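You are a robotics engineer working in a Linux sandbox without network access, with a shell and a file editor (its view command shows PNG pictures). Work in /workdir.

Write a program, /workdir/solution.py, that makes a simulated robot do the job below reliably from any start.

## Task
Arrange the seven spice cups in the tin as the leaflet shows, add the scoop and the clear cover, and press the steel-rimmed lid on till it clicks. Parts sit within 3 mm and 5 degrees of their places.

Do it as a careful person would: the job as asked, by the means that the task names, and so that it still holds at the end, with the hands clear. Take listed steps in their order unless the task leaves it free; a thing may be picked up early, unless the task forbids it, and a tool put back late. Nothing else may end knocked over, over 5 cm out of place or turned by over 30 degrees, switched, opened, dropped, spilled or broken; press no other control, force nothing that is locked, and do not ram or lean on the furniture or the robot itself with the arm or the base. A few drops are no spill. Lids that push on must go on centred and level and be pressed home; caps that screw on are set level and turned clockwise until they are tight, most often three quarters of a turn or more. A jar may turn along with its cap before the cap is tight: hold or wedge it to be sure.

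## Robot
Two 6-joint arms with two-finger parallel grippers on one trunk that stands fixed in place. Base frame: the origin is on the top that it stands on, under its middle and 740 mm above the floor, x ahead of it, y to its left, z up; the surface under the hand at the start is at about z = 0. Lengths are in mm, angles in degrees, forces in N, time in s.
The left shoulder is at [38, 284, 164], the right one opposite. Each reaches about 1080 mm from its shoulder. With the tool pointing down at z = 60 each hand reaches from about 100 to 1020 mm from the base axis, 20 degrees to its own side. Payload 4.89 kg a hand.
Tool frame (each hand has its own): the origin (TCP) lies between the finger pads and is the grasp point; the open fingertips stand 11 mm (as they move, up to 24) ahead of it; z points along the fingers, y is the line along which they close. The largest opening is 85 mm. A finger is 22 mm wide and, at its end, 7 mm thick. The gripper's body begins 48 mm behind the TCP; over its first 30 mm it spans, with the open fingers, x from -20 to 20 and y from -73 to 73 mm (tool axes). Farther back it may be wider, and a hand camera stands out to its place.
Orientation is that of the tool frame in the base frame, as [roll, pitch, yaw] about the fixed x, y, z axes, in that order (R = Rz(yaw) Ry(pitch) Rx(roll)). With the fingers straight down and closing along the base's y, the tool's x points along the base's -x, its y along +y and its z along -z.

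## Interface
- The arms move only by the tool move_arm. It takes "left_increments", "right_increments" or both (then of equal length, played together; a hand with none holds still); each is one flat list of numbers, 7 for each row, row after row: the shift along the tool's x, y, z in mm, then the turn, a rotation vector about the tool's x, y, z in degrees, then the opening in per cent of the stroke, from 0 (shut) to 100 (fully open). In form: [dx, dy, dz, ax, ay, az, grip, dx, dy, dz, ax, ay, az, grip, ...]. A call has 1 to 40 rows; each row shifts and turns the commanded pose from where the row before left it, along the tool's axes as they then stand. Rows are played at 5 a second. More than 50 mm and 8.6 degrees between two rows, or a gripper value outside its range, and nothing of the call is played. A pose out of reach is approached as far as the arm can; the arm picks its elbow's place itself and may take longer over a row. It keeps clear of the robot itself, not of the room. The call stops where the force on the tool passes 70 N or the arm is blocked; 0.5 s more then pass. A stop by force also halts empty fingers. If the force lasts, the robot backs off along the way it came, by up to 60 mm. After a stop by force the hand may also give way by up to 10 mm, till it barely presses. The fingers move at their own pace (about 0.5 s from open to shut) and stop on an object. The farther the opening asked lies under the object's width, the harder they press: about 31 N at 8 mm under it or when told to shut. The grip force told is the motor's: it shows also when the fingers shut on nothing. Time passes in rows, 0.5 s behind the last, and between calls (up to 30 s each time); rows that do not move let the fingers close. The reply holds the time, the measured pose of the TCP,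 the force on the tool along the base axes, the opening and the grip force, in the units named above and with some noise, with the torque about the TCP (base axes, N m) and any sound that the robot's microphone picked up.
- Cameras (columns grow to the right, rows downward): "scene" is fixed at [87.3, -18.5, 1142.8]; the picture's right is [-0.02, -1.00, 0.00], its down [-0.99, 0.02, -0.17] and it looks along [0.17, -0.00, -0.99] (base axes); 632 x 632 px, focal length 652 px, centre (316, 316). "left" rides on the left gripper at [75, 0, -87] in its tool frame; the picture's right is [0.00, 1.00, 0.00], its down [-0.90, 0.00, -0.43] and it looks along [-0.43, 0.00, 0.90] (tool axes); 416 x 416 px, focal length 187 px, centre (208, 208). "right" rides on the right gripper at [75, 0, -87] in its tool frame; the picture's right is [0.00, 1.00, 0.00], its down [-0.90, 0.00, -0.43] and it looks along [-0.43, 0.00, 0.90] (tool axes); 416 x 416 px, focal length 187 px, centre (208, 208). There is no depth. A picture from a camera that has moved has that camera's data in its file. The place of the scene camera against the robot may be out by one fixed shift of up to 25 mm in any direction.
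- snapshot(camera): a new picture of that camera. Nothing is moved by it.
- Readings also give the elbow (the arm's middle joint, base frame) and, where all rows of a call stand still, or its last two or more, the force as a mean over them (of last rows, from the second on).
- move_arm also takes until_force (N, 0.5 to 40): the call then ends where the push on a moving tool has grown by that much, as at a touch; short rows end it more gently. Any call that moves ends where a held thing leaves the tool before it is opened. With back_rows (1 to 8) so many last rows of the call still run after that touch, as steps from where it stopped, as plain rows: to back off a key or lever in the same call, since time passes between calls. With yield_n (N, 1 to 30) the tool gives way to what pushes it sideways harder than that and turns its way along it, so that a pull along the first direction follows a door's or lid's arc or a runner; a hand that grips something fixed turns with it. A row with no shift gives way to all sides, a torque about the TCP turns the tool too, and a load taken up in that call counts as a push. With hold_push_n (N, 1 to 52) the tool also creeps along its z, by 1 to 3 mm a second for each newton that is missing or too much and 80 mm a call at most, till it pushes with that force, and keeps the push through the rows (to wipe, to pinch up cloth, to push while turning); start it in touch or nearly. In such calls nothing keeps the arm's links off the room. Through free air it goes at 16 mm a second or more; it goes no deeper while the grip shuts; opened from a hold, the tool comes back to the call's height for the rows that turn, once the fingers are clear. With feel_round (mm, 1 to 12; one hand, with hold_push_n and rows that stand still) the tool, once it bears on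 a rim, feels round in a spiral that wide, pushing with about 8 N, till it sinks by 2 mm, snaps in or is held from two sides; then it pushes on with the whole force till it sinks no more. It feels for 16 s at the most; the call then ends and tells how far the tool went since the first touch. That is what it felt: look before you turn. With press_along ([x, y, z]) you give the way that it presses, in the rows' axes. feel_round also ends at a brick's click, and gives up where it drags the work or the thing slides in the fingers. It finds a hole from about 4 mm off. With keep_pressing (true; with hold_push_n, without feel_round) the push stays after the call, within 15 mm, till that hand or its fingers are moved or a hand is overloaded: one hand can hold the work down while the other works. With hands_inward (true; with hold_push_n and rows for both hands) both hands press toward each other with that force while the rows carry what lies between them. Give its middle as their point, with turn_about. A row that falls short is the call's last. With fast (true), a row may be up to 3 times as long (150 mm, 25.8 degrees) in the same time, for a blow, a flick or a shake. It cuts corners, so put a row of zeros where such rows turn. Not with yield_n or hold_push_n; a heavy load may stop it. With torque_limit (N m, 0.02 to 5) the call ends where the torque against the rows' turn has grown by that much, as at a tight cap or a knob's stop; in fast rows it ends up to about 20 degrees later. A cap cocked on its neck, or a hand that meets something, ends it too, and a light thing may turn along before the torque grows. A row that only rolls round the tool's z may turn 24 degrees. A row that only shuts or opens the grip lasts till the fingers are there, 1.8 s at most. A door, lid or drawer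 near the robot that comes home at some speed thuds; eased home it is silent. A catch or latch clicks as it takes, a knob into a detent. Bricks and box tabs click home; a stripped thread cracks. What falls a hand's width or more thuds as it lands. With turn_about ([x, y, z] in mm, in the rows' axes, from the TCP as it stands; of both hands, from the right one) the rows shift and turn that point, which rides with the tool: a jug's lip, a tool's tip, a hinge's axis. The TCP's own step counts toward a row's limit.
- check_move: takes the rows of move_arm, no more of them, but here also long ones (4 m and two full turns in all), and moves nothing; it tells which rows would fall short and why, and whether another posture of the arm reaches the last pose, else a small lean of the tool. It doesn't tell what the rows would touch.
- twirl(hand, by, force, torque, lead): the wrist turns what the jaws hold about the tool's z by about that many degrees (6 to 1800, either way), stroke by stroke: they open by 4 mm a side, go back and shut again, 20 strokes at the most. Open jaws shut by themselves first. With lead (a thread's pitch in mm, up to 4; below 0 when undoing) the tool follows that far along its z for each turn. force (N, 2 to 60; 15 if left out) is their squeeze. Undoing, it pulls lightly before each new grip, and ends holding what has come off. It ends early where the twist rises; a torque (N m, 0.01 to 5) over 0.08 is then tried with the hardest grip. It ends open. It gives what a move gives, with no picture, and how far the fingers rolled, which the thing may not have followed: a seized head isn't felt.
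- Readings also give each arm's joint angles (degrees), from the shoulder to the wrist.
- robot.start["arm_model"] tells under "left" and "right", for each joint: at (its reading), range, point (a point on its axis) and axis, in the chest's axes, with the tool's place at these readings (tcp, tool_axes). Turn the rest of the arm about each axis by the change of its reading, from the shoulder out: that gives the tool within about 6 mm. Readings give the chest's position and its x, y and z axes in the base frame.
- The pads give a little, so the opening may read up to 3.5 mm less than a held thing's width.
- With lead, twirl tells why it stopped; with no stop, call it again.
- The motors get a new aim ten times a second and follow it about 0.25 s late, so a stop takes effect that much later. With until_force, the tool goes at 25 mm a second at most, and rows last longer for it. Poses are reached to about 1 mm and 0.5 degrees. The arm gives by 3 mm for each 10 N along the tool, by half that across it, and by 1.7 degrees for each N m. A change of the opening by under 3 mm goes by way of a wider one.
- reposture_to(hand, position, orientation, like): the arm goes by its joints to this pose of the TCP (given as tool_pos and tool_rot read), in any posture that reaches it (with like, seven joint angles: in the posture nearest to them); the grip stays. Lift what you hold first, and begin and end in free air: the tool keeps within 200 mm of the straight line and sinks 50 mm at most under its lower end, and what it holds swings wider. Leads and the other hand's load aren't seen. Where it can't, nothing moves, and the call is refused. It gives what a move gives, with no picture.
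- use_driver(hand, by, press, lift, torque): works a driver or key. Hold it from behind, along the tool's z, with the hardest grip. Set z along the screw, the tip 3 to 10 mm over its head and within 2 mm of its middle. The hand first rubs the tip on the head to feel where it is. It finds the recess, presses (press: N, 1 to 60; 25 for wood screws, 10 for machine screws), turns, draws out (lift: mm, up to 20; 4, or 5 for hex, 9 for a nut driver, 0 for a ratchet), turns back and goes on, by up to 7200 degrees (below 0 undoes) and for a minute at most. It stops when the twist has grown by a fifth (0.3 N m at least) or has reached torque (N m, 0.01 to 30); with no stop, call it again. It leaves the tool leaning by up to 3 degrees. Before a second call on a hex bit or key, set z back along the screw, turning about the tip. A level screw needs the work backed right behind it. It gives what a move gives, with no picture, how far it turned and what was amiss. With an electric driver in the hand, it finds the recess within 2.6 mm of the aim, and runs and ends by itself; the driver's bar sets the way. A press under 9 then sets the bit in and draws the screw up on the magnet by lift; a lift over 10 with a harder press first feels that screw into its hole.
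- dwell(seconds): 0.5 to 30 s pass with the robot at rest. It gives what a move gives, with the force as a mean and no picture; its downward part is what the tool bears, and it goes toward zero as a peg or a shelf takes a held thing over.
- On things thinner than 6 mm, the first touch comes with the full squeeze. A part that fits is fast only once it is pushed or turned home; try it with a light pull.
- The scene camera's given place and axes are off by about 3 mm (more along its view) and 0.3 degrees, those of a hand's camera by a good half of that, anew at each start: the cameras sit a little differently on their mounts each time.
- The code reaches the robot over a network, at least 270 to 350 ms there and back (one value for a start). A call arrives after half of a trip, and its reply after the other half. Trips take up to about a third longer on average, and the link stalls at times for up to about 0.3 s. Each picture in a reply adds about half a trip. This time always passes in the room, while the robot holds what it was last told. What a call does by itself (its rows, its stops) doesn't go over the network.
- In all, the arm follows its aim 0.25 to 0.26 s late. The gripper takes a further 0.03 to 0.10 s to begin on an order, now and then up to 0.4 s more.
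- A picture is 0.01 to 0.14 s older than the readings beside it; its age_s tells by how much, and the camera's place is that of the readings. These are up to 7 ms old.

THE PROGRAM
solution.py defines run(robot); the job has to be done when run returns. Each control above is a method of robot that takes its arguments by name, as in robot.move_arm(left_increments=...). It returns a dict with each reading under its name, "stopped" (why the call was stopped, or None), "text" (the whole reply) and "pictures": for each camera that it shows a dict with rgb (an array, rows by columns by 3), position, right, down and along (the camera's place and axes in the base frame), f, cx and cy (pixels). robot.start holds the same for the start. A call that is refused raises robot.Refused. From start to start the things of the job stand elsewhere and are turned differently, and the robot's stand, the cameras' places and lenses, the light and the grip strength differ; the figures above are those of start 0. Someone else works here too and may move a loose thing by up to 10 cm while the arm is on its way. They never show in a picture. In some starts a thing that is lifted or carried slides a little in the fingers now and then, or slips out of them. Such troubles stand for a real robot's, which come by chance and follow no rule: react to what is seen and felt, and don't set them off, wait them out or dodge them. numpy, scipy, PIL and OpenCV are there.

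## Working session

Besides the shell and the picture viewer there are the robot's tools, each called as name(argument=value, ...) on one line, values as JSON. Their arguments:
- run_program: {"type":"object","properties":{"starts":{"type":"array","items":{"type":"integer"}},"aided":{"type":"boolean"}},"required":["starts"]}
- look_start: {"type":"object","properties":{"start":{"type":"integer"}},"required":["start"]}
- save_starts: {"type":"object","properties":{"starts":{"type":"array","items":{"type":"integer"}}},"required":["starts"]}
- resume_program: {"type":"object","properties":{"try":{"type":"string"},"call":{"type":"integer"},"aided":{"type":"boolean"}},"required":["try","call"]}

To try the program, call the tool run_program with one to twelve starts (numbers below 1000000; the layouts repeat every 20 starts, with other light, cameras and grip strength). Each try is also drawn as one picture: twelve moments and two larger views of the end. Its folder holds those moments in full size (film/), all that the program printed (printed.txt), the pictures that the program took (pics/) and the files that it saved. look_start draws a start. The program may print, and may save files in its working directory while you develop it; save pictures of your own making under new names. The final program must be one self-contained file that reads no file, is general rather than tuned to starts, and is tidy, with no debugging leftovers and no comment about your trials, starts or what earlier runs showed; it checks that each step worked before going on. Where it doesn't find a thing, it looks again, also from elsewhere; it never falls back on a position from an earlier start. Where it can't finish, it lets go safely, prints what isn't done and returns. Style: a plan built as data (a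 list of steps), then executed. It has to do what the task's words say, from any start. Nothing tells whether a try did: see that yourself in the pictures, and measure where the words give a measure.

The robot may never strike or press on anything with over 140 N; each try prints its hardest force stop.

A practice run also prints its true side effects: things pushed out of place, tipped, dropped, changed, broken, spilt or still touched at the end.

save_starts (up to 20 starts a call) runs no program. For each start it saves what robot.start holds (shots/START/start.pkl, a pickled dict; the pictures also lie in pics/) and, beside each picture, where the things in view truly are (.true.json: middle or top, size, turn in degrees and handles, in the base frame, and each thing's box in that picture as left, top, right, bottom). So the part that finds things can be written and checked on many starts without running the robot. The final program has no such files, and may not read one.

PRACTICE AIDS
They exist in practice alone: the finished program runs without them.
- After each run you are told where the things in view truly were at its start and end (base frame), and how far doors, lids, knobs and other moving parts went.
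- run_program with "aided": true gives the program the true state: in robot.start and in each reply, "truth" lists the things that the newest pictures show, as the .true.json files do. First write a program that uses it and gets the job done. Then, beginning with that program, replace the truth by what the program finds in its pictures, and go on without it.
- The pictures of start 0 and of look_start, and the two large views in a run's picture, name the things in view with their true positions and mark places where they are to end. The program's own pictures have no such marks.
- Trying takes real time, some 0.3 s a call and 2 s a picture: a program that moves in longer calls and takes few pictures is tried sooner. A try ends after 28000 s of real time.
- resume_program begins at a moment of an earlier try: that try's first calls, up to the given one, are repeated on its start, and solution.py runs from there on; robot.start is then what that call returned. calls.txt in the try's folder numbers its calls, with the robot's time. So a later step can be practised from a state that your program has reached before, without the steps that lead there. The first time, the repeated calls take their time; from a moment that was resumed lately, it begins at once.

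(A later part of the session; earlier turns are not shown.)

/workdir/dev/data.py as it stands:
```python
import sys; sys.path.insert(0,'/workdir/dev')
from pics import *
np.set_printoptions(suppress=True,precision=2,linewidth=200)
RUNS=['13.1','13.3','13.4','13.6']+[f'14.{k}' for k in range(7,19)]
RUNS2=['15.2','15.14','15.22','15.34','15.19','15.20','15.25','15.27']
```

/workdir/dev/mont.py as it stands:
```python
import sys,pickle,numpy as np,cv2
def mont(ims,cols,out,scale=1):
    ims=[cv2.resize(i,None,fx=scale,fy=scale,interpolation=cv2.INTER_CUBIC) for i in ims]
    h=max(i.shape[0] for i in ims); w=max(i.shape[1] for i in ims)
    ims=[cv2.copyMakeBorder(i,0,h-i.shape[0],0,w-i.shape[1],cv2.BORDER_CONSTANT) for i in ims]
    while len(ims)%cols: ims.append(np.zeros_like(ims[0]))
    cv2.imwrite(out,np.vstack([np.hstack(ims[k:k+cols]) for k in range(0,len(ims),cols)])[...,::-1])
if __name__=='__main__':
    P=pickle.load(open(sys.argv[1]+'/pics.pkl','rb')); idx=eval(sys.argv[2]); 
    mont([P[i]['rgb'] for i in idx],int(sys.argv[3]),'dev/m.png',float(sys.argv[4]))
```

```bash
cd /workdir/dev; cat src/c_vision.py src/d_motion.py
```

```text
# ---------------------------------------------------------------- seeing

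SPOKES = 120


class View:
    """One picture of a hand camera, with the fingers masked out."""

    def __init__(self, picture, opening, mount):
        self.picture = picture
        self.rgb = picture["rgb"].astype(np.float32) / 255.0
        self.lab = cv2.cvtColor(self.rgb, cv2.COLOR_RGB2Lab)
        self.f, self.centre = picture["f"], np.array([picture["cx"], picture["cy"]]) - 0.5
        rows, cols = np.indices(self.rgb.shape[:2])
        across, down = np.abs(cols - self.centre[0]) / self.f, (rows - self.centre[1]) / self.f
        fingers = (down > 0.055) & (across < 0.067 + 0.0046 * opening + 0.35 * down)
        links = (down > 0.285) & (across < -0.12 + 0.0064 * opening + 1.5 * down)
        self.clear = np.pad(~(fingers | links)[2:-2, 2:-2], 2).astype(np.float32)
        self.remount(mount)

    def remount(self, mount):
        """Corrects the camera's given place by a shift and a turn in its own axes."""
        axes = np.array([self.picture[name] for name in ("right", "down", "along")])
        self.origin = self.picture["position"] + mount[:3] @ axes
        self.axes = Rotation.from_rotvec(mount[3:], degrees=True).as_matrix() @ axes

    def pixels(self, points):
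        local = (points - self.origin) @ self.axes.T
        return local[..., :2] / np.maximum(local[..., 2:], 1.0) * self.f + self.centre

    def sample(self, image, points):
        where = np.clip(self.pixels(points), -9.0, 9999.0).astype(np.float32)
        return cv2.remap(image, where, None, cv2.INTER_LINEAR)

    def shows(self, points):
        return self.sample(self.clear, points) > 0.99

    def trace(self, centre, rim, span):
        """Pixels on a rim, sought within span of where it is expected, and their weights."""
        radii = rim.radius + np.arange(-span - 2.0, span + 2.1, 0.2)
        points = polar_grid(centre + [0.0, 0.0, rim.height], radii, SPOKES)
        lab, rgb = (ndimage.gaussian_filter1d(self.sample(image, points), 0.7, axis=1, mode="wrap")
                    for image in (self.lab, self.rgb))
        points, response = points[10:-10], rim.cue(lab, rgb)[10:-10]
        best, strength = response.argmax(axis=0), response.max(axis=0)
        good = self.shows(points).all(axis=0) & (best > 0) & (best < len(response) - 1) & (strength > 0)
        if not good.any():
            return np.zeros((0, 2)), np.zeros(0)
        weights = np.minimum(1.0, strength[good] / np.median(strength[good]))
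        return self.pixels(points[best, np.arange(SPOKES)][good]), weights

    def misses(self, pixels, centre, rim):
        """How far outside the rim the rays of these pixels pass."""
        rays = np.column_stack([(pixels - self.centre) / self.f, np.ones(len(pixels))]) @ self.axes
        hits = self.origin + rays * ((centre[2] + rim.height - self.origin[2]) / rays[:, 2:])
        return np.linalg.norm(hits[:, :2] - centre[:2], axis=1) - rim.radius


def polar_grid(centre, radii, spokes):
    directions = np.column_stack([unit(np.arange(spokes) * 360.0 / spokes), np.zeros(spokes)])
    return centre + np.asarray(radii)[:, None, None] * directions


class EdgeMap:
    """The directions of the edges that some views show on one level plane, as doubled complex angles."""

    def __init__(self, views, centre, half, z, pitch):
        half = np.broadcast_to(half, 2)
        x, y = np.meshgrid(*(centre[k] + np.arange(-half[k], half[k], pitch) for k in (0, 1)), indexing="ij")
        self.points, self.pitch = np.dstack([x, y, np.full_like(x, z)]), pitch
        self.edges, self.weight = np.zeros(x.shape, complex), np.zeros(x.shape)
        for view in views:
            gx, gy = np.gradient(view.sample(view.lab, self.points), axis=(0, 1))
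            xx, yy, xy = (cv2.GaussianBlur(g.sum(axis=2), (0, 0), 0.8) for g in (gx * gx, gy * gy, gx * gy))
            rays = self.points - view.origin
            weight = view.shows(self.points) * (rays[..., 2] / np.linalg.norm(rays, axis=2)) ** 4
            self.edges += weight * (xx - yy + 2j * xy) / (xx + yy + (1.7 * pitch) ** 2)
            self.weight += weight

    def circles(self, shape, count):
        """The places where the rims of a shape match best, as (score, xy)."""
        normals = np.exp(2j * np.pi * np.arange(720) / 720)
        size = int(shape.rims[0].radius / self.pitch) + 2
        kernel, share = np.zeros((2 * size + 1,) * 2, complex), np.zeros((2 * size + 1,) * 2)
        for rim in shape.rims:
            cells = tuple(np.round(part * rim.radius / self.pitch).astype(int) + size for part in (normals.real, normals.imag))
            np.add.at(kernel, cells, np.conj(normals ** 2))
            np.add.at(share, cells, 1.0)
        scores = fftconvolve(self.edges, kernel, "same").real / (fftconvolve(self.weight, share, "same") + 0.15 * share.sum())
        found = []
        for _ in range(count):
            best = np.unravel_index(scores.argmax(), scores.shape)
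            found.append((scores[best], self.points[best][:2]))
            scores[np.linalg.norm(self.points - self.points[best], axis=2) < shape.rims[0].radius] = -1.0
        return found

    def handle(self, bowl):
        """How well a scoop's handle matches at this bowl, and its direction."""
        angles = np.arange(0.0, 360.0, 0.5)
        along, across = unit(angles)[:, None], unit(angles + 90.0)[:, None]
        scores = []
        for side in (-0.5, 0.5):
            edge = bowl[:2] + np.linspace(*HANDLE_SPAN, 30)[:, None] * along + side * HANDLE_WIDTH * across
            cells = np.moveaxis(edge - self.points[0, 0, :2], 2, 0) / self.pitch
            edges, weight = (ndimage.map_coordinates(m, cells, order=1).mean(axis=1) for m in (self.edges, self.weight))
            scores.append(-(edges * np.exp(-2j * np.radians(angles))).real / (weight + 0.15))
        scores = ndimage.gaussian_filter1d(np.mean(scores, axis=0) + np.min(scores, axis=0), 3.0, mode="wrap") / 2.0
        return scores.max(), angles[scores.argmax()]


def fit_rims(views, shape, foot):
    """Refines the place of a part's foot; also tells what share of its rims fits."""
    start, shift = np.array(foot, float), np.zeros(3)
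    for span in (min(3.0, shape.rims[0].radius / 5.0), 2.0, 1.5):
        traces = [(view, rim, *view.trace(start + shift, rim, span)) for view in views for rim in shape.rims]

        def misses(shift):
            rims = [weights * view.misses(pixels, start + shift, rim) for view, rim, pixels, weights in traces]
            return np.concatenate(rims + [shift * [0.005, 0.005, 0.2]])

        solution = least_squares(misses, shift, loss="cauchy", f_scale=0.4)
        shift = solution.x
    return start + shift, np.sum(np.abs(solution.fun[:-3]) < 0.6) / (SPOKES * len(traces))


def fit_mount(views, tin):
    """The camera's place on its hand, from views of the tin from all sides; also the least share of rim that fits."""
    rim, guess = TIN.rims[0], np.concatenate([np.zeros(6), tin[:2]])

    def misses(guess):
        for view in views:
            view.remount(guess[:6])
        return [weights * view.misses(pixels, at(guess[6:], 0.0), rim) for view, (pixels, weights) in zip(views, traces)]

    for view in views:
        view.remount(guess[:6])
    for span in (8.0, 5.0, 3.0, 2.0):
        traces = [view.trace(at(guess[6:], 0.0), rim, span) for view in views]
        guess = least_squares(lambda g: np.concatenate(misses(g) + [0.5 * g[:3], 4.0 * g[3:6]]), guess,
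                              loss="cauchy", f_scale=0.5).x
        shares = [np.sum(np.abs(miss) < 0.6) / SPOKES for miss in misses(guess)]
    return guess[:6], min(shares)


def spice_misfits(views, foot):
    """How unlike each spice, in spreads, the filling of a cup looks from the view most nearly over it."""
    points = polar_grid(foot + [0.0, 0.0, CUP.height - 6.0], np.arange(2.0, 17.0, 2.0), 24)
    views = [view for view in views if view.shows(points).mean() > 0.5]
    if not views:
        return np.full(len(SPICES), 99.0)
    view = min(views, key=lambda view: apart(view.origin, foot) / view.origin[2])
    light, a, b = np.median(view.sample(view.lab, points)[view.shows(points)], axis=0) + [16.0, 0.0, 0.0]
    return np.linalg.norm(([np.log(light), a / light, b / light] - np.array(list(SPICES.values()))) / SPICE_SPREAD, axis=1)


def recognise(parts, views, centre, half, floors=(GROUND,)):
    """The places of those of some parts, all of one shape, that the views show within half of a centre."""
    shape, candidates = SHAPES[parts[0]], []
    for floor in floors:
        z = floor + shape.rims[0].height
        edges = EdgeMap(views, centre, np.add(half, shape.reach), z, max(0.7, (views[0].origin[2] - z) / 250.0))
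        for score, xy in edges.circles(shape, {CUP: 14, SCOOP: 30}.get(shape, 1)):
            heading = 0.0
            if shape is SCOOP:
                handle, heading = edges.handle(xy)
                score = 0.6 * score + 0.4 * handle
            if score >= shape.match:
                candidates.append((score, Place(at(xy, floor), heading)))
    merits = np.zeros((len(parts), len(candidates)))
    for k, (score, place) in enumerate(candidates):
        merits[:, k] = score
        if shape is CUP:
            misfits = dict(zip(SPICES, spice_misfits(views, place.foot)))
            limit = min([6.0] + [misfits[spice] + 2.0 for spice in SPICES if spice not in parts])
            merits[:, k] = [(score - 0.05 * misfits[part]) * (misfits[part] < limit) for part in parts]
    found = {}
    for row, k in zip(*linear_sum_assignment(merits, maximize=True)):
        if merits[row, k] > 0.0:
            place = candidates[k][1]
            found[parts[row]] = place._replace(foot=fit_rims(views, shape, place.foot)[0])
    return found


# ---------------------------------------------------------------- moving

STROKE = 85.0
TIP = 24.0              # from the TCP to the ends of nearly shut fingers
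WRIST_OFFSET = 127.5    # of the wrist, sideways from the plane in which the arm bends
TRAVEL_Z = 150.0        # the empty hand passes over all parts at this height
BACK = 500.0            # the leaflet stands behind about this x


class Pose(NamedTuple):
    """The hand, fingers down. Its camera is on the side away from yaw, and lean tips the fingers toward yaw."""
    p: np.ndarray
    yaw: float
    lean: float = 0.0

    @property
    def rot(self):
        return Rotation.from_euler("xyz", [180.0, self.lean, 180.0 + self.yaw], degrees=True).as_matrix()

    def shifted(self, xy=(0.0, 0.0), z=0.0):
        return self._replace(p=self.p + at(xy, z))

    def at_least(self, z):
        return self._replace(p=at(self.p, max(self.p[2], z)))


class Arm:
    """One arm. Rows add to the commanded pose, so that is tracked in aim and aim_rot."""

    def __init__(self, robot, side):
        self.robot, self.side, self.reply = robot, side, robot.start
        self.sign = 1.0 if side == "left" else -1.0
        self.base = np.add(robot.start["arm_model"][side]["point"][0][:2], robot.start["chest position"][:2])
        self.aim, self.aim_rot, self.opening = self.pos, self.rot, 0.0
        self.mount, self.calibrated, self.parked = np.zeros(6), False, False

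    @property
    def pos(self):
        return np.array(self.reply[f"{self.side}_tool_pos"])

    @property
    def rot(self):
        return Rotation.from_euler("xyz", self.reply[f"{self.side}_tool_rot"], degrees=True).as_matrix()

    @property
    def width(self):
        return self.reply[f"{self.side}_width"]

    @property
    def pose(self):
        return Pose(self.aim, bearing(self.aim_rot[:, 1]) - 90.0, np.degrees(np.arcsin(-self.aim_rot[2, 0])))

    def look(self):
        return View(self.robot.snapshot(camera=self.side)["pictures"][self.side], self.width, self.mount)

    def relaxed_yaw(self, p):
        """The hand's yaw at a point with the last joint in the middle of its range."""
        offset = np.degrees(np.arcsin(min(1.0, WRIST_OFFSET / apart(p, self.base))))
        return bearing(p[:2] - self.base) + self.sign * offset

    def pose_over(self, xy, z, twist):
        """A pose over a point, or as near to that as is easily reached."""
        p = at(self.base + np.clip(apart(xy, self.base), 270.0, 850.0) * unit(bearing(xy[:2] - self.base)), z)
        return Pose(p, self.relaxed_yaw(p) + twist)

    def strain(self, pose):
        """A cost for poses near the ends of the arm's ranges, or with the camera near the leaflet."""
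        radius = apart(pose.p - 250.0 * pose.rot[:, 2], self.base)
        twist = abs(wrap(pose.yaw - self.relaxed_yaw(pose.p)))
        excess = [300.0 - radius, 248.0 - radius, radius - 800.0, radius - 880.0, twist - 120.0, twist - 168.0,
                  pose.p[0] + 100.0 * pose.rot[0, 0] - BACK]
        return np.maximum(excess, 0.0) @ [2.0, 15.0, 3.0, 15.0, 1.0, 30.0, 3.0] + 0.05 * twist + 12.0 * abs(pose.lean)

    def swing(self, start, end, pieces=6):
        """Poses on an arc round the arm's base, along which the last joint stays within its range."""
        def polar(pose):
            twist = wrap(pose.yaw - self.relaxed_yaw(pose.p))
            return bearing(pose.p[:2] - self.base), apart(pose.p, self.base), pose.p[2], twist, pose.lean

        poses = []
        for angle, radius, z, twist, lean in np.linspace(polar(start), polar(end), pieces + 1)[1:]:
            p = at(self.base + radius * unit(angle), z)
            poses.append(Pose(p, self.relaxed_yaw(p) + twist, lean))
        return poses

    def route(self, end):
        up = self.pose.at_least(TRAVEL_Z)
        return [up, *self.swing(up, end.at_least(TRAVEL_Z)), end]

    def rows(self, poses, step, turn=8.0):
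        rows, p, rot = [], self.aim, self.aim_rot
        for pose in poses:
            spin = Rotation.from_matrix(rot.T @ pose.rot).as_rotvec(degrees=True)
            count = int(np.ceil(max(np.linalg.norm(pose.p - p) / step, np.linalg.norm(spin) / turn, 1e-6)))
            for _ in range(count):
                rows.append([*(rot.T @ (pose.p - p) / count), *(spin / count)])
                rot = rot @ Rotation.from_rotvec(spin / count, degrees=True).as_matrix()
            p = pose.p
        return rows

    def increments(self, rows):
        return {f"{self.side}_increments": [float(v) for row in rows for v in (*row, self.opening / STROKE * 100.0)]}

    def play(self, rows, **options):
        """Plays rows; tells whether they ran to their end."""
        for first in range(0, len(rows), 40):
            self.reply = self.robot.move_arm(**self.increments(rows[first:first + 40]), **options)
            if self.reply["stopped"]:
                return False
        return True

    def can_follow(self, poses):
        return "fall short" not in self.robot.check_move(**self.increments(self.rows(poses, 1000.0, 120.0)))["text"]

    def follow(self, poses, step=45.0):
        for stretch in (poses, poses[-1:], poses[-1:]):
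            ran = self.play(self.rows(stretch, step))
            turned = np.degrees(Rotation.from_matrix(self.rot.T @ poses[-1].rot).magnitude())
            if ran and np.linalg.norm(self.pos - poses[-1].p) < 3.5 and turned < 1.2:
                self.aim, self.aim_rot = poses[-1].p, poses[-1].rot
                return
            self.aim, self.aim_rot = self.pos, self.rot
            if not ran:
                raise Setback(self.reply["stopped"].split(";")[0])
        raise Setback(f"the {self.side} hand did not get where it was sent")

    def travel(self, pose):
        poses = self.route(pose)
        if not self.can_follow(poses):
            raise Setback(f"the {self.side} hand has no way to {np.round(pose.p)}")
        self.follow(poses)

    def feel(self, poses, force=4.0, step=3.0):
        """Creeps through poses, trimming the aim at each; tells whether the hand touched something."""
        for pose in poses:
            start = self.aim
            if not self.play(self.rows([pose], step), until_force=force):
                if "force on the tool changed" not in self.reply["stopped"]:
                    self.aim, self.aim_rot = self.pos, self.rot
                    raise Setback(self.reply["stopped"].split(";")[0])
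                way = (pose.p - start) / np.linalg.norm(pose.p - start)
                self.aim = start + way * ((self.pos - start) @ way)
                return True
            self.aim, self.aim_rot = pose.p + 0.5 * (self.pos - pose.p), pose.rot
        return False

    def rise(self, z):
        """Straight up: slowly out from between things, then faster."""
        self.follow([self.pose.at_least(min(z, self.aim[2] + 20.0))], 4.0)
        self.follow([self.pose.at_least(z)], 12.0)

    def grip(self, opening):
        self.opening = opening
        self.play([[0.0] * 6] * 3)

    def press(self, force):
        """Pushes straight down; tells whether a click was heard."""
        self.play([[0.0] * 6] * 6, hold_push_n=force, press_along=[float(v) for v in -self.aim_rot[2]])
        return "snap" in str(self.reply.get("heard"))

    def sweep(self, stops):
        """Swings through stops given as (direction, distance, height) from the arm's base."""
        poses = [self.pose.at_least(TRAVEL_Z + 50.0)]
        for angle, radius, z in stops:
            poses += self.swing(poses[-1], self.pose_over(self.base + radius * unit(angle), z, 0.0))
        self.follow(poses)

    def park(self):
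        """Stands the arm upright, out of the other one's way."""
        if not self.parked:
            angle = bearing(self.aim[:2] - self.base)
            self.sweep([(angle, 450.0, 480.0), (angle, 300.0, 690.0), (-self.sign * 115.0, 300.0, 690.0)])
            self.parked = True

    def unpark(self):
        if self.parked:
            self.parked = False
            self.sweep([(-self.sign * 45.0, 300.0, 690.0), (-self.sign * 45.0, 450.0, 300.0)])
```

```bash
cd /workdir/dev; cat src/e_job.py
```

```text
# ---------------------------------------------------------------- the job

TABLE_MIDDLE, TABLE_HALF = (330.0, 0.0), (300.0, 520.0)
SURVEY_Z = 260.0
SURVEYS = [     # x, y and yaw of the right hand; the second tour sees everything from elsewhere
    [(450, -330, 0), (470, -330, -150), (480, -80, 160), (480, 130, 180), (460, 330, 180), (380, 330, 50),
     (230, 330, 30), (180, 150, 20), (370, 80, 0), (230, -60, 0), (300, -240, 0)],
    [(400, -420, -90), (400, -200, -90), (400, 20, -90), (400, 230, -90), (400, 330, -100), (200, 300, -90),
     (200, 80, -90), (230, -130, -90)],
]
CALIBRATION = [(-120.0, 150.0), (-30.0, 115.0), (60.0, 150.0), (150.0, 115.0)]    # twist and height over the tin
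INSPECTION = [(-135.0, 150.0), (-45.0, 150.0), (45.0, 150.0), (135.0, 150.0)]
LOOK_ROUND = 130.0      # a part is sought this far round its last place
CARRY_FOOT = 88.0       # clears the tin even if the load slides in the fingers
CUP_SPACING = 59.5
NUDGE_REACH = 14.35     # from a cup's middle to the TCP, when the side of the shut fingers meets its wall
FINE, ALLOWED = (2.0, 4.5), (3.0, 5.0)      # mm and degrees: worth correcting, and what the task allows
CORRECTIONS, TRIES = 3, 9


class Hold(NamedTuple):
    """One way to hold a part."""
    part: str
    grip: Grip
    turn: float
    lean: float

    @property
    def rise(self):
        """The height of the TCP over the part's foot."""
        return SHAPES[self.part].height + TIP - self.grip.depth + 0.15 * abs(self.lean)

    def pose(self, foot, heading):
        return Pose(foot + at(self.grip.out * unit(heading), self.rise), heading + self.turn, self.lean)

    def foot(self, pose):
        return pose.p - at(self.grip.out * unit(pose.yaw - self.turn), self.rise)


class Job:
    def __init__(self, robot):
        self.robot = robot
        self.arms = {side: Arm(robot, side) for side in ("left", "right")}
        self.arm, self.acquainted = self.arms["right"], False
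        self.seen, self.lost = {}, set(SHAPES)      # the last place of each part; parts that are not there now
        self.phase = 0.0                            # the turn of the arrangement in the tin
        self.inspector = None                       # the arm whose measure of the tin is up to date
        self.load = None                            # the hold in use and the pose at which it was taken
        self.vacated, self.failed_picks = [], []
        self.closed = []                            # cover and lid, once they are on
        self.tries, self.corrections = Counter(), Counter()

    # ---- following the plan

    def execute(self):
        """Works at the first step that is not done, until all are or one has used up its tries."""
        while steps := self.remaining():
            step = steps[0]
            if self.tries[step.part] == TRIES:
                return
            self.tries[step.part] += 1
            try:
                self.perform(step)
            except (Setback, self.robot.Refused) as trouble:
                print(f"{step.part}: {trouble}")
                self.recover()

    def remaining(self):
        return [step for step in PLAN if not self.is_done(step)]

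    def is_done(self, step):
        if SHAPES[step.part] in (COVER, LID):
            return step.part in self.closed
        if self.closed or step.part == "salt" and self.in_tin("scoop"):
            return True
        if step.part in self.lost or not self.in_tin(step.part):
            return False
        return np.all(self.error(step) <= (FINE if self.corrections[step.part] < CORRECTIONS else ALLOWED))

    def goal(self, step):
        xy = self.seen["tin"].foot[:2] + step.distance * unit(self.phase + step.direction)
        return Place(at(xy, step.floor), self.phase + step.headings[0])

    def error(self, step):
        """How far a part is from its place, in mm and degrees; its height counts beyond what a camera can tell."""
        place, goal = self.seen[step.part], self.goal(step)
        shift = max(apart(place.foot, goal.foot), abs(place.foot[2] - goal.foot[2]) - 3.0)
        return np.array([shift, abs(wrap(place.heading - goal.heading)) if step.part == "scoop" else 0.0])

    def in_tin(self, part):
        return part in self.seen and apart(self.seen[part].foot, self.seen["tin"].foot) < TIN.reach

    def perform(self, step):
        part = step.part
        if not self.acquainted:
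            self.get_acquainted()
        for needed in ("tin", part):
            if needed in self.lost:
                self.search(needed)
        if self.in_tin(part) and not self.closed and self.inspector is not self.arm:
            self.inspect()
        elif SHAPES[part] is CUP and self.error(step)[0] < 10.0:
            self.corrections[part] += 1
            self.nudge(step)
            self.inspect()
        else:
            self.corrections[part] += self.in_tin(part)
            self.bring(step)

    def bring(self, step):
        """Takes a part to its place in the tin and checks it there."""
        part = step.part
        choice = self.choose(part, step.grip, self.goal(step).foot, self.phase + np.array(step.headings), self.inspect)
        if choice is None and part == "scoop":
            return self.free_handle()
        if choice is None:
            raise Setback("neither hand can bring it to the tin")
        hold, pick_heading, set_heading = choice
        self.pick(hold, pick_heading)
        target = hold.pose(self.clear_of_cups(step), set_heading)
        self.carry(hold, target)
        self.inspector = None
        self.seat(hold, self.last_look(hold, target))
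        if step.presses and not any(self.arm.press(force) for force in step.presses):
            self.let_go()
            raise Setback("no click was heard")
        self.let_go()
        if SHAPES[part] in (COVER, LID):
            self.closed.append(part)
        else:
            self.inspect()

    def free_handle(self):
        """Moves the scoop by its bowl to where a cup stood, so that its handle can be reached."""
        spot = min(self.vacated, key=lambda foot: min(self.cost_over(arm, foot) for arm in self.arms.values())
                   + 10.0 * max(0.0, 80.0 - self.room("scoop", foot)))
        goal = spot - [12.0, 0.0, 0.0]
        choice = self.choose("scoop", BOWL, goal, [0.0], lambda: None)
        if choice is None:
            raise Setback("neither hand can take it")
        hold, pick_heading, set_heading = choice
        self.pick(hold, pick_heading)
        self.carry(hold, hold.pose(goal, set_heading))
        self.seat(hold, hold.pose(goal, set_heading))
        self.let_go()

    def recover(self):
        """Puts back what the hand holds and takes the hand up."""
        self.inspector = None
        for go_back in (True, False):
            try:
                if self.load:
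                    self.put_back(go_back)
                self.arm.rise(TRAVEL_Z)
                return
            except Setback as trouble:
                print(f"while letting go: {trouble}")

    def put_back(self, go_back):
        hold, origin = self.load
        if go_back and self.holds(hold):
            self.carry(hold, origin)
        if self.holds(hold):
            self.arm.feel([self.arm.pose._replace(p=at(self.arm.aim, hold.rise - 6.0))])
        self.lost.add(hold.part)
        self.let_go()

    # ---- choosing the arm and the hold

    def use(self, arm):
        for other in self.arms.values():
            if other is not arm:
                other.park()
        self.arm = arm
        arm.unpark()
        if "tin" not in self.lost and not arm.calibrated:
            self.calibrate()

    def cost_over(self, arm, foot):
        return arm.strain(Pose(foot, arm.relaxed_yaw(foot))) + 40.0 * (arm is not self.arm)

    def room(self, part, xy):
        """The distance from a point to the tin's wall or to the nearest other part."""
        gaps = [abs(apart(xy, place.foot) - TIN.reach) if name == "tin" else apart(xy, place.foot) - SHAPES[name].reach
                for name, place in self.seen.items() if name != part]
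        return min(gaps)

    def options(self, arm, part, grip, goal, set_headings):
        """All ways for an arm to move a part, as (cost, hold, heading to take it at, heading to set it at), best first."""
        place, options = self.seen[part], []
        for hold in (Hold(part, grip, turn, lean) for turn in grip.turns for lean in grip.leans):
            set_cost, set_heading = min((arm.strain(hold.pose(goal, heading)), heading) for heading in set_headings)
            for heading in [place.heading] if part == "scoop" else range(0, 360, 15):
                pose = hold.pose(place.foot, heading)
                cost = set_cost + arm.strain(pose) + 40.0 * (arm is not self.arm) + 0.2 * max(0.0, hold.turn - 90.0)
                cost += 60.0 * sum(name == part and abs(wrap(yaw - pose.yaw)) < 25.0 for name, yaw in self.failed_picks)
                if SHAPES[part] is CUP:
                    cost += 6.0 * max(0.0, 35.0 - self.room(part, place.foot[:2] + 42.0 * unit(heading)))
                options.append((cost, hold, heading, set_heading))
        return sorted(options, key=lambda option: option[0])

    def choose(self, part, grip, goal, set_headings, prepare):
        """Readies the arm best placed to move a part, and gives the best way that it can do, if any."""
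        ranked = [(self.options(arm, part, grip, goal, set_headings), arm) for arm in self.arms.values()]
        for options, arm in sorted(ranked, key=lambda entry: entry[0][0][0]):
            if options[0][0] > 1500.0:
                continue
            self.use(arm)
            if self.inspector is not arm:
                prepare()
            for _, hold, pick_heading, set_heading in options[:30]:
                ends = hold.pose(self.seen[part].foot, pick_heading), hold.pose(goal, set_heading)
                if all(arm.can_follow(arm.route(pose.shifted(z=-3.0))) for pose in ends):
                    return hold, pick_heading, set_heading
        return None

    # ---- finding and measuring

    def tour(self, stations):
        self.use(self.arms["right"])
        return self.views_from([Pose(at((x, y), SURVEY_Z), yaw) for x, y, yaw in stations])

    def views_from(self, poses):
        views, self.arm.opening = [], 0.0
        for pose in poses:
            if self.arm.can_follow(self.arm.route(pose)):
                self.arm.follow(self.arm.route(pose))
                views.append(self.arm.look())
        return views

    def note(self, found):
        """Takes sightings in; what lies in the tin moves with it."""
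        if "tin" in found and "tin" in self.seen:
            shift = at(found["tin"].foot - self.seen["tin"].foot, 0.0)
            for part in [part for part in self.seen if self.in_tin(part)]:
                self.seen[part] = self.seen[part]._replace(foot=self.seen[part].foot + shift)
        self.seen.update(found)
        self.lost -= set(found)

    def get_acquainted(self):
        """Looks over the table, finds the tin, calibrates the camera on it and then finds the rest."""
        views = []
        for stations in SURVEYS:
            views += self.tour(stations)
            self.note(recognise(["tin"], views, TABLE_MIDDLE, TABLE_HALF))
            if "tin" not in self.lost:
                break
        else:
            raise Setback("the tin was not found")
        self.calibrate()
        for view in views:
            view.remount(self.arm.mount)
        for parts in (list(SPICES), ["scoop"], ["cover"], ["lid"]):
            self.note(recognise(parts, views, TABLE_MIDDLE, TABLE_HALF))
        self.acquainted = True

    def spot(self, part, views, half=LOOK_ROUND):
        """Seeks a part round its last place; tells how far from there it is, which is endless if it is not seen."""
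        foot = self.seen[part].foot
        near_tin = apart(foot, self.seen["tin"].foot) < TIN.reach + 30.0
        found = recognise([part], views, foot, half, (GROUND, *SHAPES[part].perches * near_tin))
        self.lost.add(part)
        self.note(found)
        return apart(foot, found[part].foot) if found else np.inf

    def search(self, part):
        """Looks for a part from high over its last place, then over the whole table."""
        if part in self.seen:
            foot = self.seen[part].foot
            self.use(min(self.arms.values(), key=lambda arm: self.cost_over(arm, foot)))
            over = np.minimum(foot[:2], (BACK - 30.0, np.inf))
            if views := self.views_from([self.arm.pose_over(over, 230.0, twist) for twist in (-100.0, 0.0, 100.0)]):
                self.spot(part, views, 180.0)
        views = []
        for stations in reversed(SURVEYS):
            if part in self.lost:
                views += self.tour(stations)
                self.note(recognise([part], views, TABLE_MIDDLE, TABLE_HALF))
        if part in self.lost:
            raise Setback(f"the {part} was not found")

    def circle_tin(self, stations):
        """Views of the tin from stations round it, begun anew if it is moved meanwhile."""
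        arm = self.arm
        arm.opening = 0.0
        for _ in range(4):
            poses = [arm.pose_over(self.seen["tin"].foot, z, twist) for twist, z in stations]
            views = []
            for pose in poses if wrap(arm.pose.yaw - arm.relaxed_yaw(arm.aim)) < 0.0 else poses[::-1]:
                arm.travel(pose)
                views.append(arm.look())
                if self.spot("tin", views[-1:]) > 14.0:
                    break
            else:
                return views
            if "tin" in self.lost:
                break
        raise Setback("the tin is not where it was")

    def calibrate(self):
        mount, share = fit_mount(self.circle_tin(CALIBRATION), self.seen["tin"].foot)
        if share < 0.3:
            raise Setback(f"the {self.arm.side} camera's views of the tin do not agree")
        self.arm.mount, self.arm.calibrated = mount, True

    def inspect(self):
        """Measures the tin and, while it is open, the parts in it."""
        views = self.circle_tin(INSPECTION)
        tin, share = fit_rims(views, TIN, self.seen["tin"].foot)
        if share < 0.3:
            raise Setback("the views of the tin do not agree")
        self.note({"tin": Place(at(tin, 0.0))})
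        for group, floors in ((SPICES, (4.0,)), (["scoop"], SCOOP.perches)):
            parts = [part for part in group if self.in_tin(part)]
            if parts and not self.closed:
                self.lost.update(parts)
                self.note(recognise(parts, views, tin, 70.0, floors))
        turns = [wrap(bearing(self.seen[step.part].foot - tin) - step.direction - self.phase) for step in PLAN
                 if SHAPES[step.part] is CUP and step.distance and self.in_tin(step.part) and step.part not in self.lost]
        if turns and abs(np.median(turns)) > 3.0 / np.sqrt(len(turns)):
            self.phase += np.median(turns)
        self.inspector = self.arm

    # ---- handling

    def holds(self, hold):
        return abs(self.arm.width - hold.grip.width) < 2.5

    def pick(self, hold, heading):
        """Looks at a part twice on the way down to it, and grips it."""
        arm, part, views = self.arm, hold.part, []

        def grasp():
            return hold.pose(self.seen[part].foot, self.seen[part].heading if part == "scoop" else heading)

        opening = arm.opening = hold.grip.release if self.in_tin(part) else hold.grip.opening
        stand_off = 25.0 + hold.grip.out * (hold.turn == 180.0)     # keeps the fingers from hiding the part
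        for gap, within in ((65.0, 15.0), (14.0, 4.0)):
            station = grasp().shifted(stand_off * unit(grasp().yaw), hold.grip.depth + gap)
            if abs(apart(station.p, self.seen["tin"].foot) - TIN.reach) < 45.0:
                station = station.at_least(TIN.height + TIP + 8.0)
            if not views:
                arm.travel(station)
            elif arm.feel([station], step=5.0):
                raise Setback("something is in the hand's way")
            views.append(arm.look())
            if self.spot(part, views[-1:]) > within:
                raise Setback("it is not where it was")
        self.note({part: self.seen[part]._replace(foot=fit_rims(views, SHAPES[part], self.seen[part].foot)[0])})
        pose = grasp()
        self.failed_picks.append((part, pose.yaw))
        if arm.feel([pose.at_least(arm.aim[2]), pose.shifted(z=hold.grip.depth + 4.0), pose]):
            raise Setback("the fingers met something on the way down")
        arm.grip(0.0)
        if not self.holds(hold):
            arm.grip(opening)
            raise Setback("the fingers did not close on it")
        self.failed_picks.pop()
        self.load = hold, pose
        if SHAPES[part] is CUP and not self.in_tin(part):
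            self.vacated.append(self.seen[part].foot)

    def carry(self, hold, target):
        """Takes the load to over a target, round other parts where that is not much farther."""
        arm, height, reach = self.arm, CARRY_FOOT + hold.rise, SHAPES[hold.part].reach
        arm.rise(height)
        arc = arm.swing(arm.pose, target.at_least(height), 12)
        aside = unit(bearing(target.p - arm.aim) + 90.0) * np.sin(np.linspace(0.0, np.pi, 13)[1:, None])

        def cost(poses):
            feet = [hold.foot(pose) for pose in (arm.pose, *poses)]
            return sum(apart(a, b) * (1.0 + 4.0 * (self.room(hold.part, b) < reach + 10.0)
                                      + 0.5 * max(0.0, b[0] + reach - BACK)) for a, b in zip(feet, feet[1:]))

        ways = [[pose.shifted(bulge * side) for pose, side in zip(arc, aside)] for bulge in range(-120, 121, 30)]
        way = next((way for way in sorted(ways, key=cost) if arm.can_follow(way)), None)
        if way is None:
            raise Setback("there is no way to carry it")
        arm.follow(way)
        if not self.holds(hold):
            raise Setback("it is no longer in the fingers")

    def clear_of_cups(self, step):
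        """A step's place, shifted a little away from the walls of cups that crowd it."""
        foot = self.goal(step).foot
        if step.part == "scoop":
            foot = foot + at(0.4 * (self.seen["salt"].foot - self.seen["tin"].foot), 0.0)
        if SHAPES[step.part] is CUP:
            others = [self.seen[spice].foot for spice in SPICES if spice != step.part and self.in_tin(spice)]
            for _ in range(2):
                foot = foot + sum(at(0.5 * max(0.0, CUP_SPACING - apart(foot, other)) * unit(bearing(foot - other)), 0.0)
                                  for other in others)
        return foot

    def last_look(self, hold, target):
        """Checks over the tin that it has not moved or, where the load hides it, how the load sits in the fingers."""
        view, shape = self.arm.look(), SHAPES[hold.part]
        if shape in (CUP, SCOOP):
            if self.spot("tin", [view]) > 4.0:
                raise Setback("the tin is not where it was")
            return target
        expected = hold.foot(self.arm.pose._replace(p=self.arm.pos))
        foot, share = max((fit_rims([view], shape, expected - [0.0, 0.0, slide]) for slide in (0.0, 4.0, 8.0)),
                          key=lambda fit: fit[1])
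        if share < 0.3:
            raise Setback("it does not sit level in the fingers")
        return target._replace(p=target.p + expected - foot)

    def seat(self, hold, target):
        """Lowers the load till it touches; if it is caught on an edge, tries a little to each side."""
        slack = 11.0 if SHAPES[hold.part] is CUP else 5.0
        for offset in (np.zeros(2), *(1.8 * unit(np.array([0.0, 180.0, 90.0, 270.0])))):
            pose = target.shifted(offset)
            stops = [pose.shifted(z=z) for z in (52.0, 32.0, 16.0, 5.0, -7.0) if pose.p[2] + z < self.arm.aim[2] - 2.0]
            if not self.arm.feel([pose.at_least(self.arm.aim[2] - 1.0), *stops], force=3.0, step=2.5):
                raise Setback("it met nothing where it should stand")
            if self.arm.pos[2] < pose.p[2] + slack:
                return
            self.arm.follow([self.arm.pose.shifted(z=8.0)], 4.0)
        raise Setback("it is caught above its place")

    def let_go(self):
        hold, _ = self.load
        pose = self.arm.pose
        self.arm.grip(hold.grip.release)
        self.seen[hold.part], self.load = Place(hold.foot(pose), pose.yaw - hold.turn), None
        self.arm.rise(TRAVEL_Z)

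    def nudge(self, step):
        """Pushes a cup to its place from inside, with the fingers shut."""
        arm, cup, goal = self.arm, self.seen[step.part].foot, self.goal(step).foot
        way, z = bearing(goal - cup), step.floor + CUP.height + TIP - 10.0
        start = min((Pose(at(cup, z), yaw) for yaw in (way, way + 180.0)), key=arm.strain)
        end = start._replace(p=at(goal[:2] + NUDGE_REACH * unit(way), z))
        arm.opening, self.inspector = 0.0, None
        arm.travel(start.at_least(TIN.height + TIP + 15.0))
        if arm.feel([start.shifted(z=20.0), start]):
            raise Setback("the fingers met something on the way down")
        arm.feel([start.shifted(10.0 * unit(way)), end], force=3.0, step=1.5)
        arm.follow([start], 4.0)
        arm.rise(TRAVEL_Z)


def run(robot):
    job = Job(robot)
    job.execute()
    try:
        job.arm.rise(SURVEY_Z)
    except Setback as trouble:
        print(f"while taking the hand away: {trouble}")
    left = [step.part for step in job.remaining()]
    print("Not done: " + ", ".join(left) if left else "The tin is filled and its lid has clicked home.")
```

```bash
cd /workdir/dev; cat tail.py pics.py vis.py rep.py; ls ../runs | tail -30; df -h /workdir | tail -1; du -sh ../runs
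```

```text
# ======== development tail
import pickle as _pk, sys as _sys, time as _time
np.set_printoptions(suppress=True,precision=1,linewidth=200)
_LOG=open('log.txt','w'); _S=dict(n=0,truth={},t0=_time.process_time())
_TN={'tin':'round spice tin','scoop':'spice scoop','cover':'clear inner cover','lid':'steel-rimmed lid',**{s:s+' cup' for s in SPICES}}
def _log(*a): print(*a,file=_LOG,flush=True)
def _true(part):
    t=_S['truth'].get(_TN[part])
    if not t: return None
    c=np.r_[t['centre'][:2],t['foot_top_z'][0]]
    if part=='scoop': c[:2]-=12*unit(t['yaw'])
    return c
def _wrap(cls,name,after=None,before=None):
    f=getattr(cls,name)
    def g(self,*a,**k):
        if before: before(self,*a,**k)
        r=f(self,*a,**k)
        if after: after(self,r,*a,**k)
        return r
    setattr(cls,name,g)
def _moved(arm,ok,rows,**opt):
    r=arm.reply; ex=[f'{k}={r[k]}' for k in r if k not in arm.robot.start and 'joints allow' not in k and 'stop' not in k and 'mean' not in k]
    _log('  m',r['clock'],arm.side[0],len(rows),{k:v for k,v in opt.items() if k!='press_along'} or '',arm.pos,round(bearing(arm.rot[:,1])-90,1),'w',arm.width,'F',r[arm.side+'_ft_force'],(r['stopped'] or '')[:130].replace('the force on the tool changed by as much as was asked; the commanded pose now lies on the row','TOUCH'),*ex)
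_wrap(Arm,'play',_moved)
def _look(arm):
    r=arm.robot.snapshot(camera=arm.side); pic=r['pictures'][arm.side]; p=dict(pic); f=_sys._getframe(1); tag=[]
    while f:
        if f.f_code.co_name not in('g','run','execute','perform','_run') and f.f_globals is globals(): tag.append(f.f_code.co_name)
        f=f.f_back
    p.update(tag=' '.join(tag[:2]+[_S.get('part','')]),side=arm.side,pos=arm.pos,rot=arm.rot,width=arm.width,mount=arm.mount,clock=arm.reply['clock'],truth={t['name']:t for t in r.get('truth',[])})
    for n,t in p['truth'].items():
        o=_S['truth'].get(n)
        if o and 'cloth' not in n and (np.abs(np.subtract(o['centre'],t['centre'])).max()>1.5 or abs(o.get('tilt',0)-t.get('tilt',0))>1): _log('    T',n,t['centre'],t.get('yaw'),t.get('tilt'))
    _S['truth'].update(p['truth']); p['rgb']=cv2.imencode('.png',p['rgb'])[1].tobytes()
    with open(f"pics{_S['n']//80}.pk",'ab') as fh: _pk.dump(p,fh)
    _log('  pic',_S['n'],p['tag']); _S['n']+=1
    return View(pic,arm.width,arm.mount)
Arm.look=_look
_wrap(Arm,'can_follow',lambda arm,ok,poses: ok or _log('  cannot',arm.side,poses[-1]))
def _noted(job,r,found):
    for k,v in found.items():
        t=_true(k); _log('    see',k,v.foot,v.heading if k=='scoop' else '','' if t is None else f'err {v.foot-t}')
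_wrap(Job,'note',_noted)
def _perf(job,step): _S['part']=step.part; _log('STEP',step.part,job.tries[step.part])
_wrap(Job,'perform',before=_perf)
_wrap(Job,'choose',lambda job,r,*a: _log('  choice',job.arm.side,r and (r[0].turn,r[0].lean,r[1],r[2])))
_wrap(Job,'calibrate',lambda job,r: _log('  mount',job.arm.side,job.arm.mount.round(2).tolist()))
_wrap(Job,'last_look',lambda job,r,hold,target: _log('  target',r.p,'shift',r.p-target.p))
_wrap(Job,'seat',lambda job,r,hold,target: _log('  seated',hold.part,job.arm.pos-target.p))
_wrap(Job,'nudge',before=lambda job,step: (print('nudge',step.part,job.error(step)[0].round(1)),_log('NUDGE',step.part)))
_wrap(Job,'recover',before=lambda job: _log('SETBACK',_sys.exc_info()[1]))
def _insp(job,r):
    _log('  ERR',round(job.phase,1),*[f"{s.part[:4]} {(job.seen[s.part].foot-job.goal(s).foot)}"+(f' {job.error(s)[1]}' if s.part=='scoop' else '')+('LOST' if s.part in job.lost else '') for s in PLAN[:8] if job.in_tin(s.part)])
_wrap(Job,'inspect',_insp)
_fit=fit_rims
def fit_rims(views,shape,foot):
    r=_fit(views,shape,foot)
    if r[1]<.3: _log('    low share',shape.reach,round(r[1],2),len(views))
    return r
_rec=recognise; _mis=spice_misfits; _circ=EdgeMap.circles
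def recognise(parts,views,centre,half,floors=(GROUND,)):
    _S['c']=[]; r=_rec(parts,views,centre,half,floors); out=[]
    for k in parts:
        if k not in r: out.append(f'{k} MISSING'); continue
        s=max([s for s,xy in _S['c'] if apart(xy,r[k].foot)<6]+[0]); o=f'{k[:4]} {s:.2f}'
        if k in SPICES:
            m=_mis(views,r[k].foot); i=list(SPICES).index(k); o+=f' {m[i]:.1f}/{np.delete(m,i).min():.1f}'
        if k=='scoop': o+=f" h{EdgeMap(views,r[k].foot,45,r[k].foot[2]+15.3,.7).handle(r[k].foot)[0]:.2f}"
        out.append(o)
    rest=max([s for s,xy in _S['c'] if all(apart(xy,v.foot)>=6 for v in r.values())]+[0])
    _log('    rec',len(views),' | '.join(out),f'rest {rest:.2f}'); return r
def _c(self,shape,count): r=_circ(self,shape,count); _S.setdefault('c',[]).extend(r); return r
EdgeMap.circles=_c
_run=run
def run(robot):
    try: _run(robot)
    finally: _log('END cpu',_time.process_time()-_S['t0'])
import pickle,glob,sys,numpy as np,cv2
sys.path.insert(0,'/workdir/dev')
from mont import mont
def rundir(run):
    run=str(run)
    if '/' in run: return run
    a,_,b=run.partition('.')
    return glob.glob(f'/workdir/runs/{int(a):03d}_start{b or "*"}')[0]
def load(run):
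    out=[]
    for fn in sorted(glob.glob(rundir(run)+'/pics*.pk')):
        with open(fn,'rb') as f:
            while True:
                try: p=pickle.load(f)
                except Exception: break
                if isinstance(p['rgb'],bytes): p['rgb']=cv2.imdecode(np.frombuffer(p['rgb'],np.uint8),1)
                out.append(p)
    return out
if __name__=='__main__':
    P=load(sys.argv[1]); idx=eval(sys.argv[2]); h=int(sys.argv[5]) if len(sys.argv)>5 else 416
    mont([cv2.putText(P[i]['rgb'][:h].copy(),f"{i} {P[i]['tag']}",(3,12),0,.45,(255,255,0),1) for i in idx],int(sys.argv[3]),'/workdir/dev/m.png',float(sys.argv[4]))
from data import *
import pickle
for f in ('a_head','b_parts','c_vision'): exec(open(f'/workdir/dev/src/{f}.py').read())
M=pickle.load(open('/workdir/dev/mounts.pk','rb')); M2=pickle.load(open('/workdir/dev/mounts2.pk','rb'))
TN={'tin':'round spice tin','scoop':'spice scoop','cover':'clear inner cover','lid':'steel-rimmed lid',**{s:s+' cup' for s in SPICES}}
def V(r,p): return View(p,p['width'],M[r,p['side']])
def true(r,p,name,T=None):
    t=(T or p['truth'])[TN[name]]; c=np.r_[t['centre'][:2]+M2[r,p['side']][6:8],t['foot_top_z'][0]]
    if name=='scoop': c[:2]-=12*unit(t['yaw'])
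    return c
def rep(fn,*pairs):
    s=open('/workdir/dev/'+fn).read()
    for a,b in zip(pairs[::2],pairs[1::2]):
        assert s.count(a)==1,(s.count(a),a)
        s=s.replace(a,b)
    open('/workdir/dev/'+fn,'w').write(s)
014_start18
014_start7
014_start8
014_start9
015_start14
015_start19
015_start2
015_start20
015_start22
015_start25
015_start27
015_start34
016_start0
017_start16
017_start17
018_start16
019_start0
019_start16
020_start10
020_start11
020_start13
020_start14
020_start17
020_start2
020_start20
020_start4
020_start5
020_start6
020_start8
020_start9
/dev/vda        252G  3.6G   78G   5% /
2.1G	../runs
```

```bash
cd /workdir/runs; ls 020_start9; grep -v "^  m \|^  pic\|    see\|    rec" 020_start9/log.txt | tail -90 | cut -c1-260
```

```text
calls.txt
film
film.png
log.txt
pics
pics0.pk
pics1.pk
printed.txt
solution.py
STEP chilli 1
  choice right (90.0, 0.0, 330, np.float64(-70.0))
    T chilli cup [356.0, -23.0, 110.0] 54.0 0
SETBACK the tin is not where it was
STEP chilli 2
    T chilli cup [240.0, 145.0, 25.0] 94.0 0
  ERR 0.0 salt [ 1.2 -1.2  1.7] sesa [ 0.7 -0.1  0.7] cumi [-0.6 -1.2 -0.5] fenn [-0.1  0.4  0.4]
  choice right (90.0, 0.0, 330, np.float64(-70.0))
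    T chilli cup [355.0, -23.0, 110.0] 52.0 0
  target [364.1 -49.4  54. ] shift [0. 0. 0.]
  seated chilli [ 0.3  0.1 -0.2]
    T chilli cup [356.0, -24.0, 25.0] 52.0 0
  ERR 0.0 salt [ 0.5 -1.9  0.4] sesa [ 0.7 -0.2  0.5] cumi [-0.7 -1.3 -0.5] fenn [-0.6  0.9 -0.5] chil [ 0.1 -0.2 -0.3]
STEP mustard seed 1
  choice right (90.0, 0.0, 330, np.float64(-130.0))
    T mustard seed cup [356.0, -84.0, 111.0] -9.0 0
  target [ 338.7 -105.2   54. ] shift [0. 0. 0.]
  seated mustard seed [ 0.1  0.3 -0.5]
    T mustard seed cup [356.0, -85.0, 25.0] -9.0 0
  ERR 0.0 salt [ 0.3 -1.3  0. ] sesa [ 0.6 -0.2  0.4] cumi [-0.7 -1.2 -0.7] fenn [-0.7  1.  -0.5] chil [ 0.3  0.1 -0.8] must [ 1.  -0.9 -0.9]
STEP turmeric 1
  choice right (90.0, 0.0, 345, np.float64(-15.0))
    T turmeric cup [303.0, -115.0, 110.0] 143.0 0
  target [ 328.7 -122.    58. ] shift [0. 0. 0.]
  seated turmeric [ 0.3  0.6 -0.2]
    T round spice tin [305.0, -56.0, 36.0] -89.0 0
    T salt cup [305.0, -57.0, 25.0] 76.0 0
    T turmeric cup [305.0, -115.0, 25.0] 144.0 0
    T mustard seed cup [358.0, -86.0, 25.0] -8.0 0
    T fennel cup [304.0, 5.0, 25.0] 114.0 0
    T cumin cup [252.0, -27.0, 25.0] -10.0 0
    T sesame cup [253.0, -86.0, 25.0] 62.0 0
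  ERR 0.0 salt [-0.2 -0.6  0.3] sesa [ 0.1 -0.1 -0.1] cumi [-1.2 -1.4 -0.3] fenn [-1.4  1.1 -0.1] chil [-0.2  0.8 -0.5] must [ 1.   0.1 -0.5] turm [0.1 0.7 0.1]
STEP scoop 1
  choice right (180.0, 0.0, np.float64(283.5), np.float64(-90.0))
SETBACK the fingers did not close on it
STEP scoop 2
    T spice scoop [67.0, 253.0, 8.0] -77.0 0
  ERR 0.0 salt [ 0.1 -0.6  0.6] sesa [-0.  -0.1 -0.1] cumi [-1.3 -1.4 -0.4] fenn [-1.5  1.2 -0.3] chil [-0.2  0.9 -0.5] must [ 1.   0.  -0.5] turm [0.1 0.7 0. ]
  cannot right Pose(p=array([ 67.6, 240.5,  30.1]), yaw=np.float64(286.0), lean=0.0)
  choice right (180.0, 0.0, np.float64(286.0), np.float64(-90.0))
SETBACK the right hand did not get where it was sent
STEP scoop 3
  ERR 0.0 salt [-0.2 -0.5 -0. ] sesa [ 0.  -0.2 -0.2] cumi [-1.3 -1.4 -0.5] fenn [-1.5  1.3 -0.3] chil [-0.2  0.9 -0.7] must [ 1.1 -0.  -0.9] turm [ 0.2  0.4 -0.4]
  cannot right Pose(p=array([ 67.6, 240.5,  30.1]), yaw=np.float64(286.0), lean=0.0)
  choice right (180.0, 0.0, np.float64(286.0), np.float64(-90.0))
SETBACK the fingers did not close on it
STEP scoop 4
    T spice scoop [68.0, 255.0, 8.0] -78.0 0
  ERR 0.0 salt [-0.1 -0.4  0.2] sesa [ 0.1 -0.1 -0.2] cumi [-1.3 -1.3 -0.7] fenn [-1.5  1.4 -0.4] chil [-0.2  0.9 -0.7] must [ 1.   0.  -0.7] turm [0.2 0.7 0.1]
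  cannot right Pose(p=array([ 69.2, 242.1,  30.2]), yaw=np.float64(284.5), lean=0.0)
  choice right (180.0, 0.0, np.float64(284.5), np.float64(-90.0))
  cannot right Pose(p=array([ 57.4, 287.6, 105.2]), yaw=np.float64(464.5), lean=0.0)
SETBACK the right hand has no way to [ 57. 288. 105.]
STEP fennel 2
  ERR 0.0 salt [-0.2 -0.5  0.3] sesa [ 0.  -0.1 -0.1] cumi [-1.2 -1.4 -0.6] fenn [-1.5  1.4 -0.4] chil [-0.1  0.9 -0.7] must [ 1.1 -0.1 -0.7] turm [ 0.2  0.5 -0. ]
STEP fennel 3
NUDGE fennel
    T fennel cup [305.0, 3.0, 25.0] 114.0 0
  ERR 0.0 salt [-0.1 -0.6 -0.1] sesa [ 0.1 -0.3 -0.3] cumi [-1.3 -1.4 -0.7] fenn [ 0.2 -1.  -0.3] chil [-0.2  0.9 -0.7] must [ 1.  -0.  -0.7] turm [0.2 0.6 0. ]
STEP scoop 5
  cannot right Pose(p=array([ 69.2, 242.1,  30.2]), yaw=np.float64(284.5), lean=0.0)
  choice right (180.0, 0.0, np.float64(284.5), np.float64(-90.0))
  cannot right Pose(p=array([ 57.4, 287.6, 105.2]), yaw=np.float64(464.5), lean=0.0)
SETBACK the right hand has no way to [ 57. 288. 105.]
STEP scoop 6
  ERR 0.0 salt [-0.1 -0.6  0.1] sesa [ 0.1 -0.2 -0.1] cumi [-1.2 -1.5 -0.4] fenn [ 0.1 -1.  -0.3] chil [-0.3  0.8 -0.5] must [ 1.   0.  -0.6] turm [0.3 0.7 0.2]
  cannot right Pose(p=array([ 69.2, 242.1,  30.2]), yaw=np.float64(284.5), lean=0.0)
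  choice right (180.0, 0.0, np.float64(284.5), np.float64(-90.0))
  cannot right Pose(p=array([ 57.4, 287.6, 105.2]), yaw=np.float64(464.5), lean=0.0)
SETBACK the right hand has no way to [ 57. 288. 105.]
STEP scoop 7
  ERR 0.0 salt [-0.2 -0.5  0.2] sesa [ 0.1 -0.2  0. ] cumi [-1.3 -1.4 -0.4] fenn [ 0.1 -1.  -0.3] chil [-0.2  0.8 -0.4] must [ 1.  -0.  -0.5] turm [0.2 0.7 0.2]
  cannot right Pose(p=array([ 69.2, 242.1,  30.2]), yaw=np.float64(284.5), lean=0.0)
  choice right (180.0, 0.0, np.float64(284.5), np.float64(-90.0))
  cannot right Pose(p=array([ 57.4, 287.6, 105.2]), yaw=np.float64(464.5), lean=0.0)
SETBACK the right hand has no way to [ 57. 288. 105.]
STEP scoop 8
  ERR 0.0 salt [-0.3 -0.6  0.1] sesa [ 0.1 -0.2 -0. ] cumi [-1.3 -1.4 -0.5] fenn [ 0.1 -0.9 -0.4] chil [-0.2  0.9 -0.6] must [ 1.   0.  -0.5] turm [ 0.1  0.6 -0.1]
  cannot right Pose(p=array([ 69.2, 242.1,  30.2]), yaw=np.float64(284.5), lean=0.0)
  choice right (180.0, 0.0, np.float64(284.5), np.float64(-90.0))
  cannot right Pose(p=array([ 57.4, 287.6, 105.2]), yaw=np.float64(464.5), lean=0.0)
SETBACK the right hand has no way to [ 57. 288. 105.]
STEP scoop 9
  ERR 0.0 salt [-0.1 -0.5  0.1] sesa [ 0.  -0.2 -0.2] cumi [-1.3 -1.4 -0.6] fenn [ 0.1 -0.9 -0.5] chil [-0.1  1.  -0.9] must [ 1.1 -0.  -0.7] turm [ 0.2  0.4 -0.3]
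  cannot right Pose(p=array([ 69.2, 242.1,  30.2]), yaw=np.float64(284.5), lean=0.0)
  choice right (180.0, 0.0, np.float64(284.5), np.float64(-90.0))
  cannot right Pose(p=array([ 57.4, 287.6, 105.2]), yaw=np.float64(464.5), lean=0.0)
SETBACK the right hand has no way to [ 57. 288. 105.]
END cpu 76.589277896
```

```bash
cd /workdir/runs; for s in 2 4 5 6 8 10 11 13 14 17 20; do echo == $s; grep -c "^STEP" 020_start$s/log.txt; grep "SETBACK\|NUDGE" 020_start$s/log.txt | sort | uniq -c | cut -c1-140; done
```

```text
== 2
12
      1 SETBACK stopped in row 6 (left hand): the held thing left the tool
      1 SETBACK the fingers met something on the way down
== 4
12
      1 SETBACK something is in the hand's way
      1 SETBACK the tin is not where it was
== 5
20
      1 NUDGE fennel
      3 NUDGE salt
      1 NUDGE turmeric
      4 SETBACK the tin is not where it was
== 6
20
      1 NUDGE cumin
      1 NUDGE fennel
      1 NUDGE sesame
      7 SETBACK the tin is not where it was
== 8
12
      9 SETBACK the tin is not where it was
== 10
23
      1 NUDGE cumin
      1 NUDGE mustard seed
      2 NUDGE salt
      3 NUDGE sesame
      1 SETBACK the fingers met something on the way down
      5 SETBACK the tin is not where it was
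== 11
13
      1 NUDGE sesame
      9 SETBACK the tin is not where it was
== 13
18
      8 SETBACK the tin is not where it was
== 14
19
      1 NUDGE salt
      1 SETBACK stopped in row 12 (left hand): the held thing left the tool
      8 SETBACK the tin is not where it was
== 17
11
      1 NUDGE turmeric
== 20
12
      1 NUDGE salt
      1 NUDGE sesame
```

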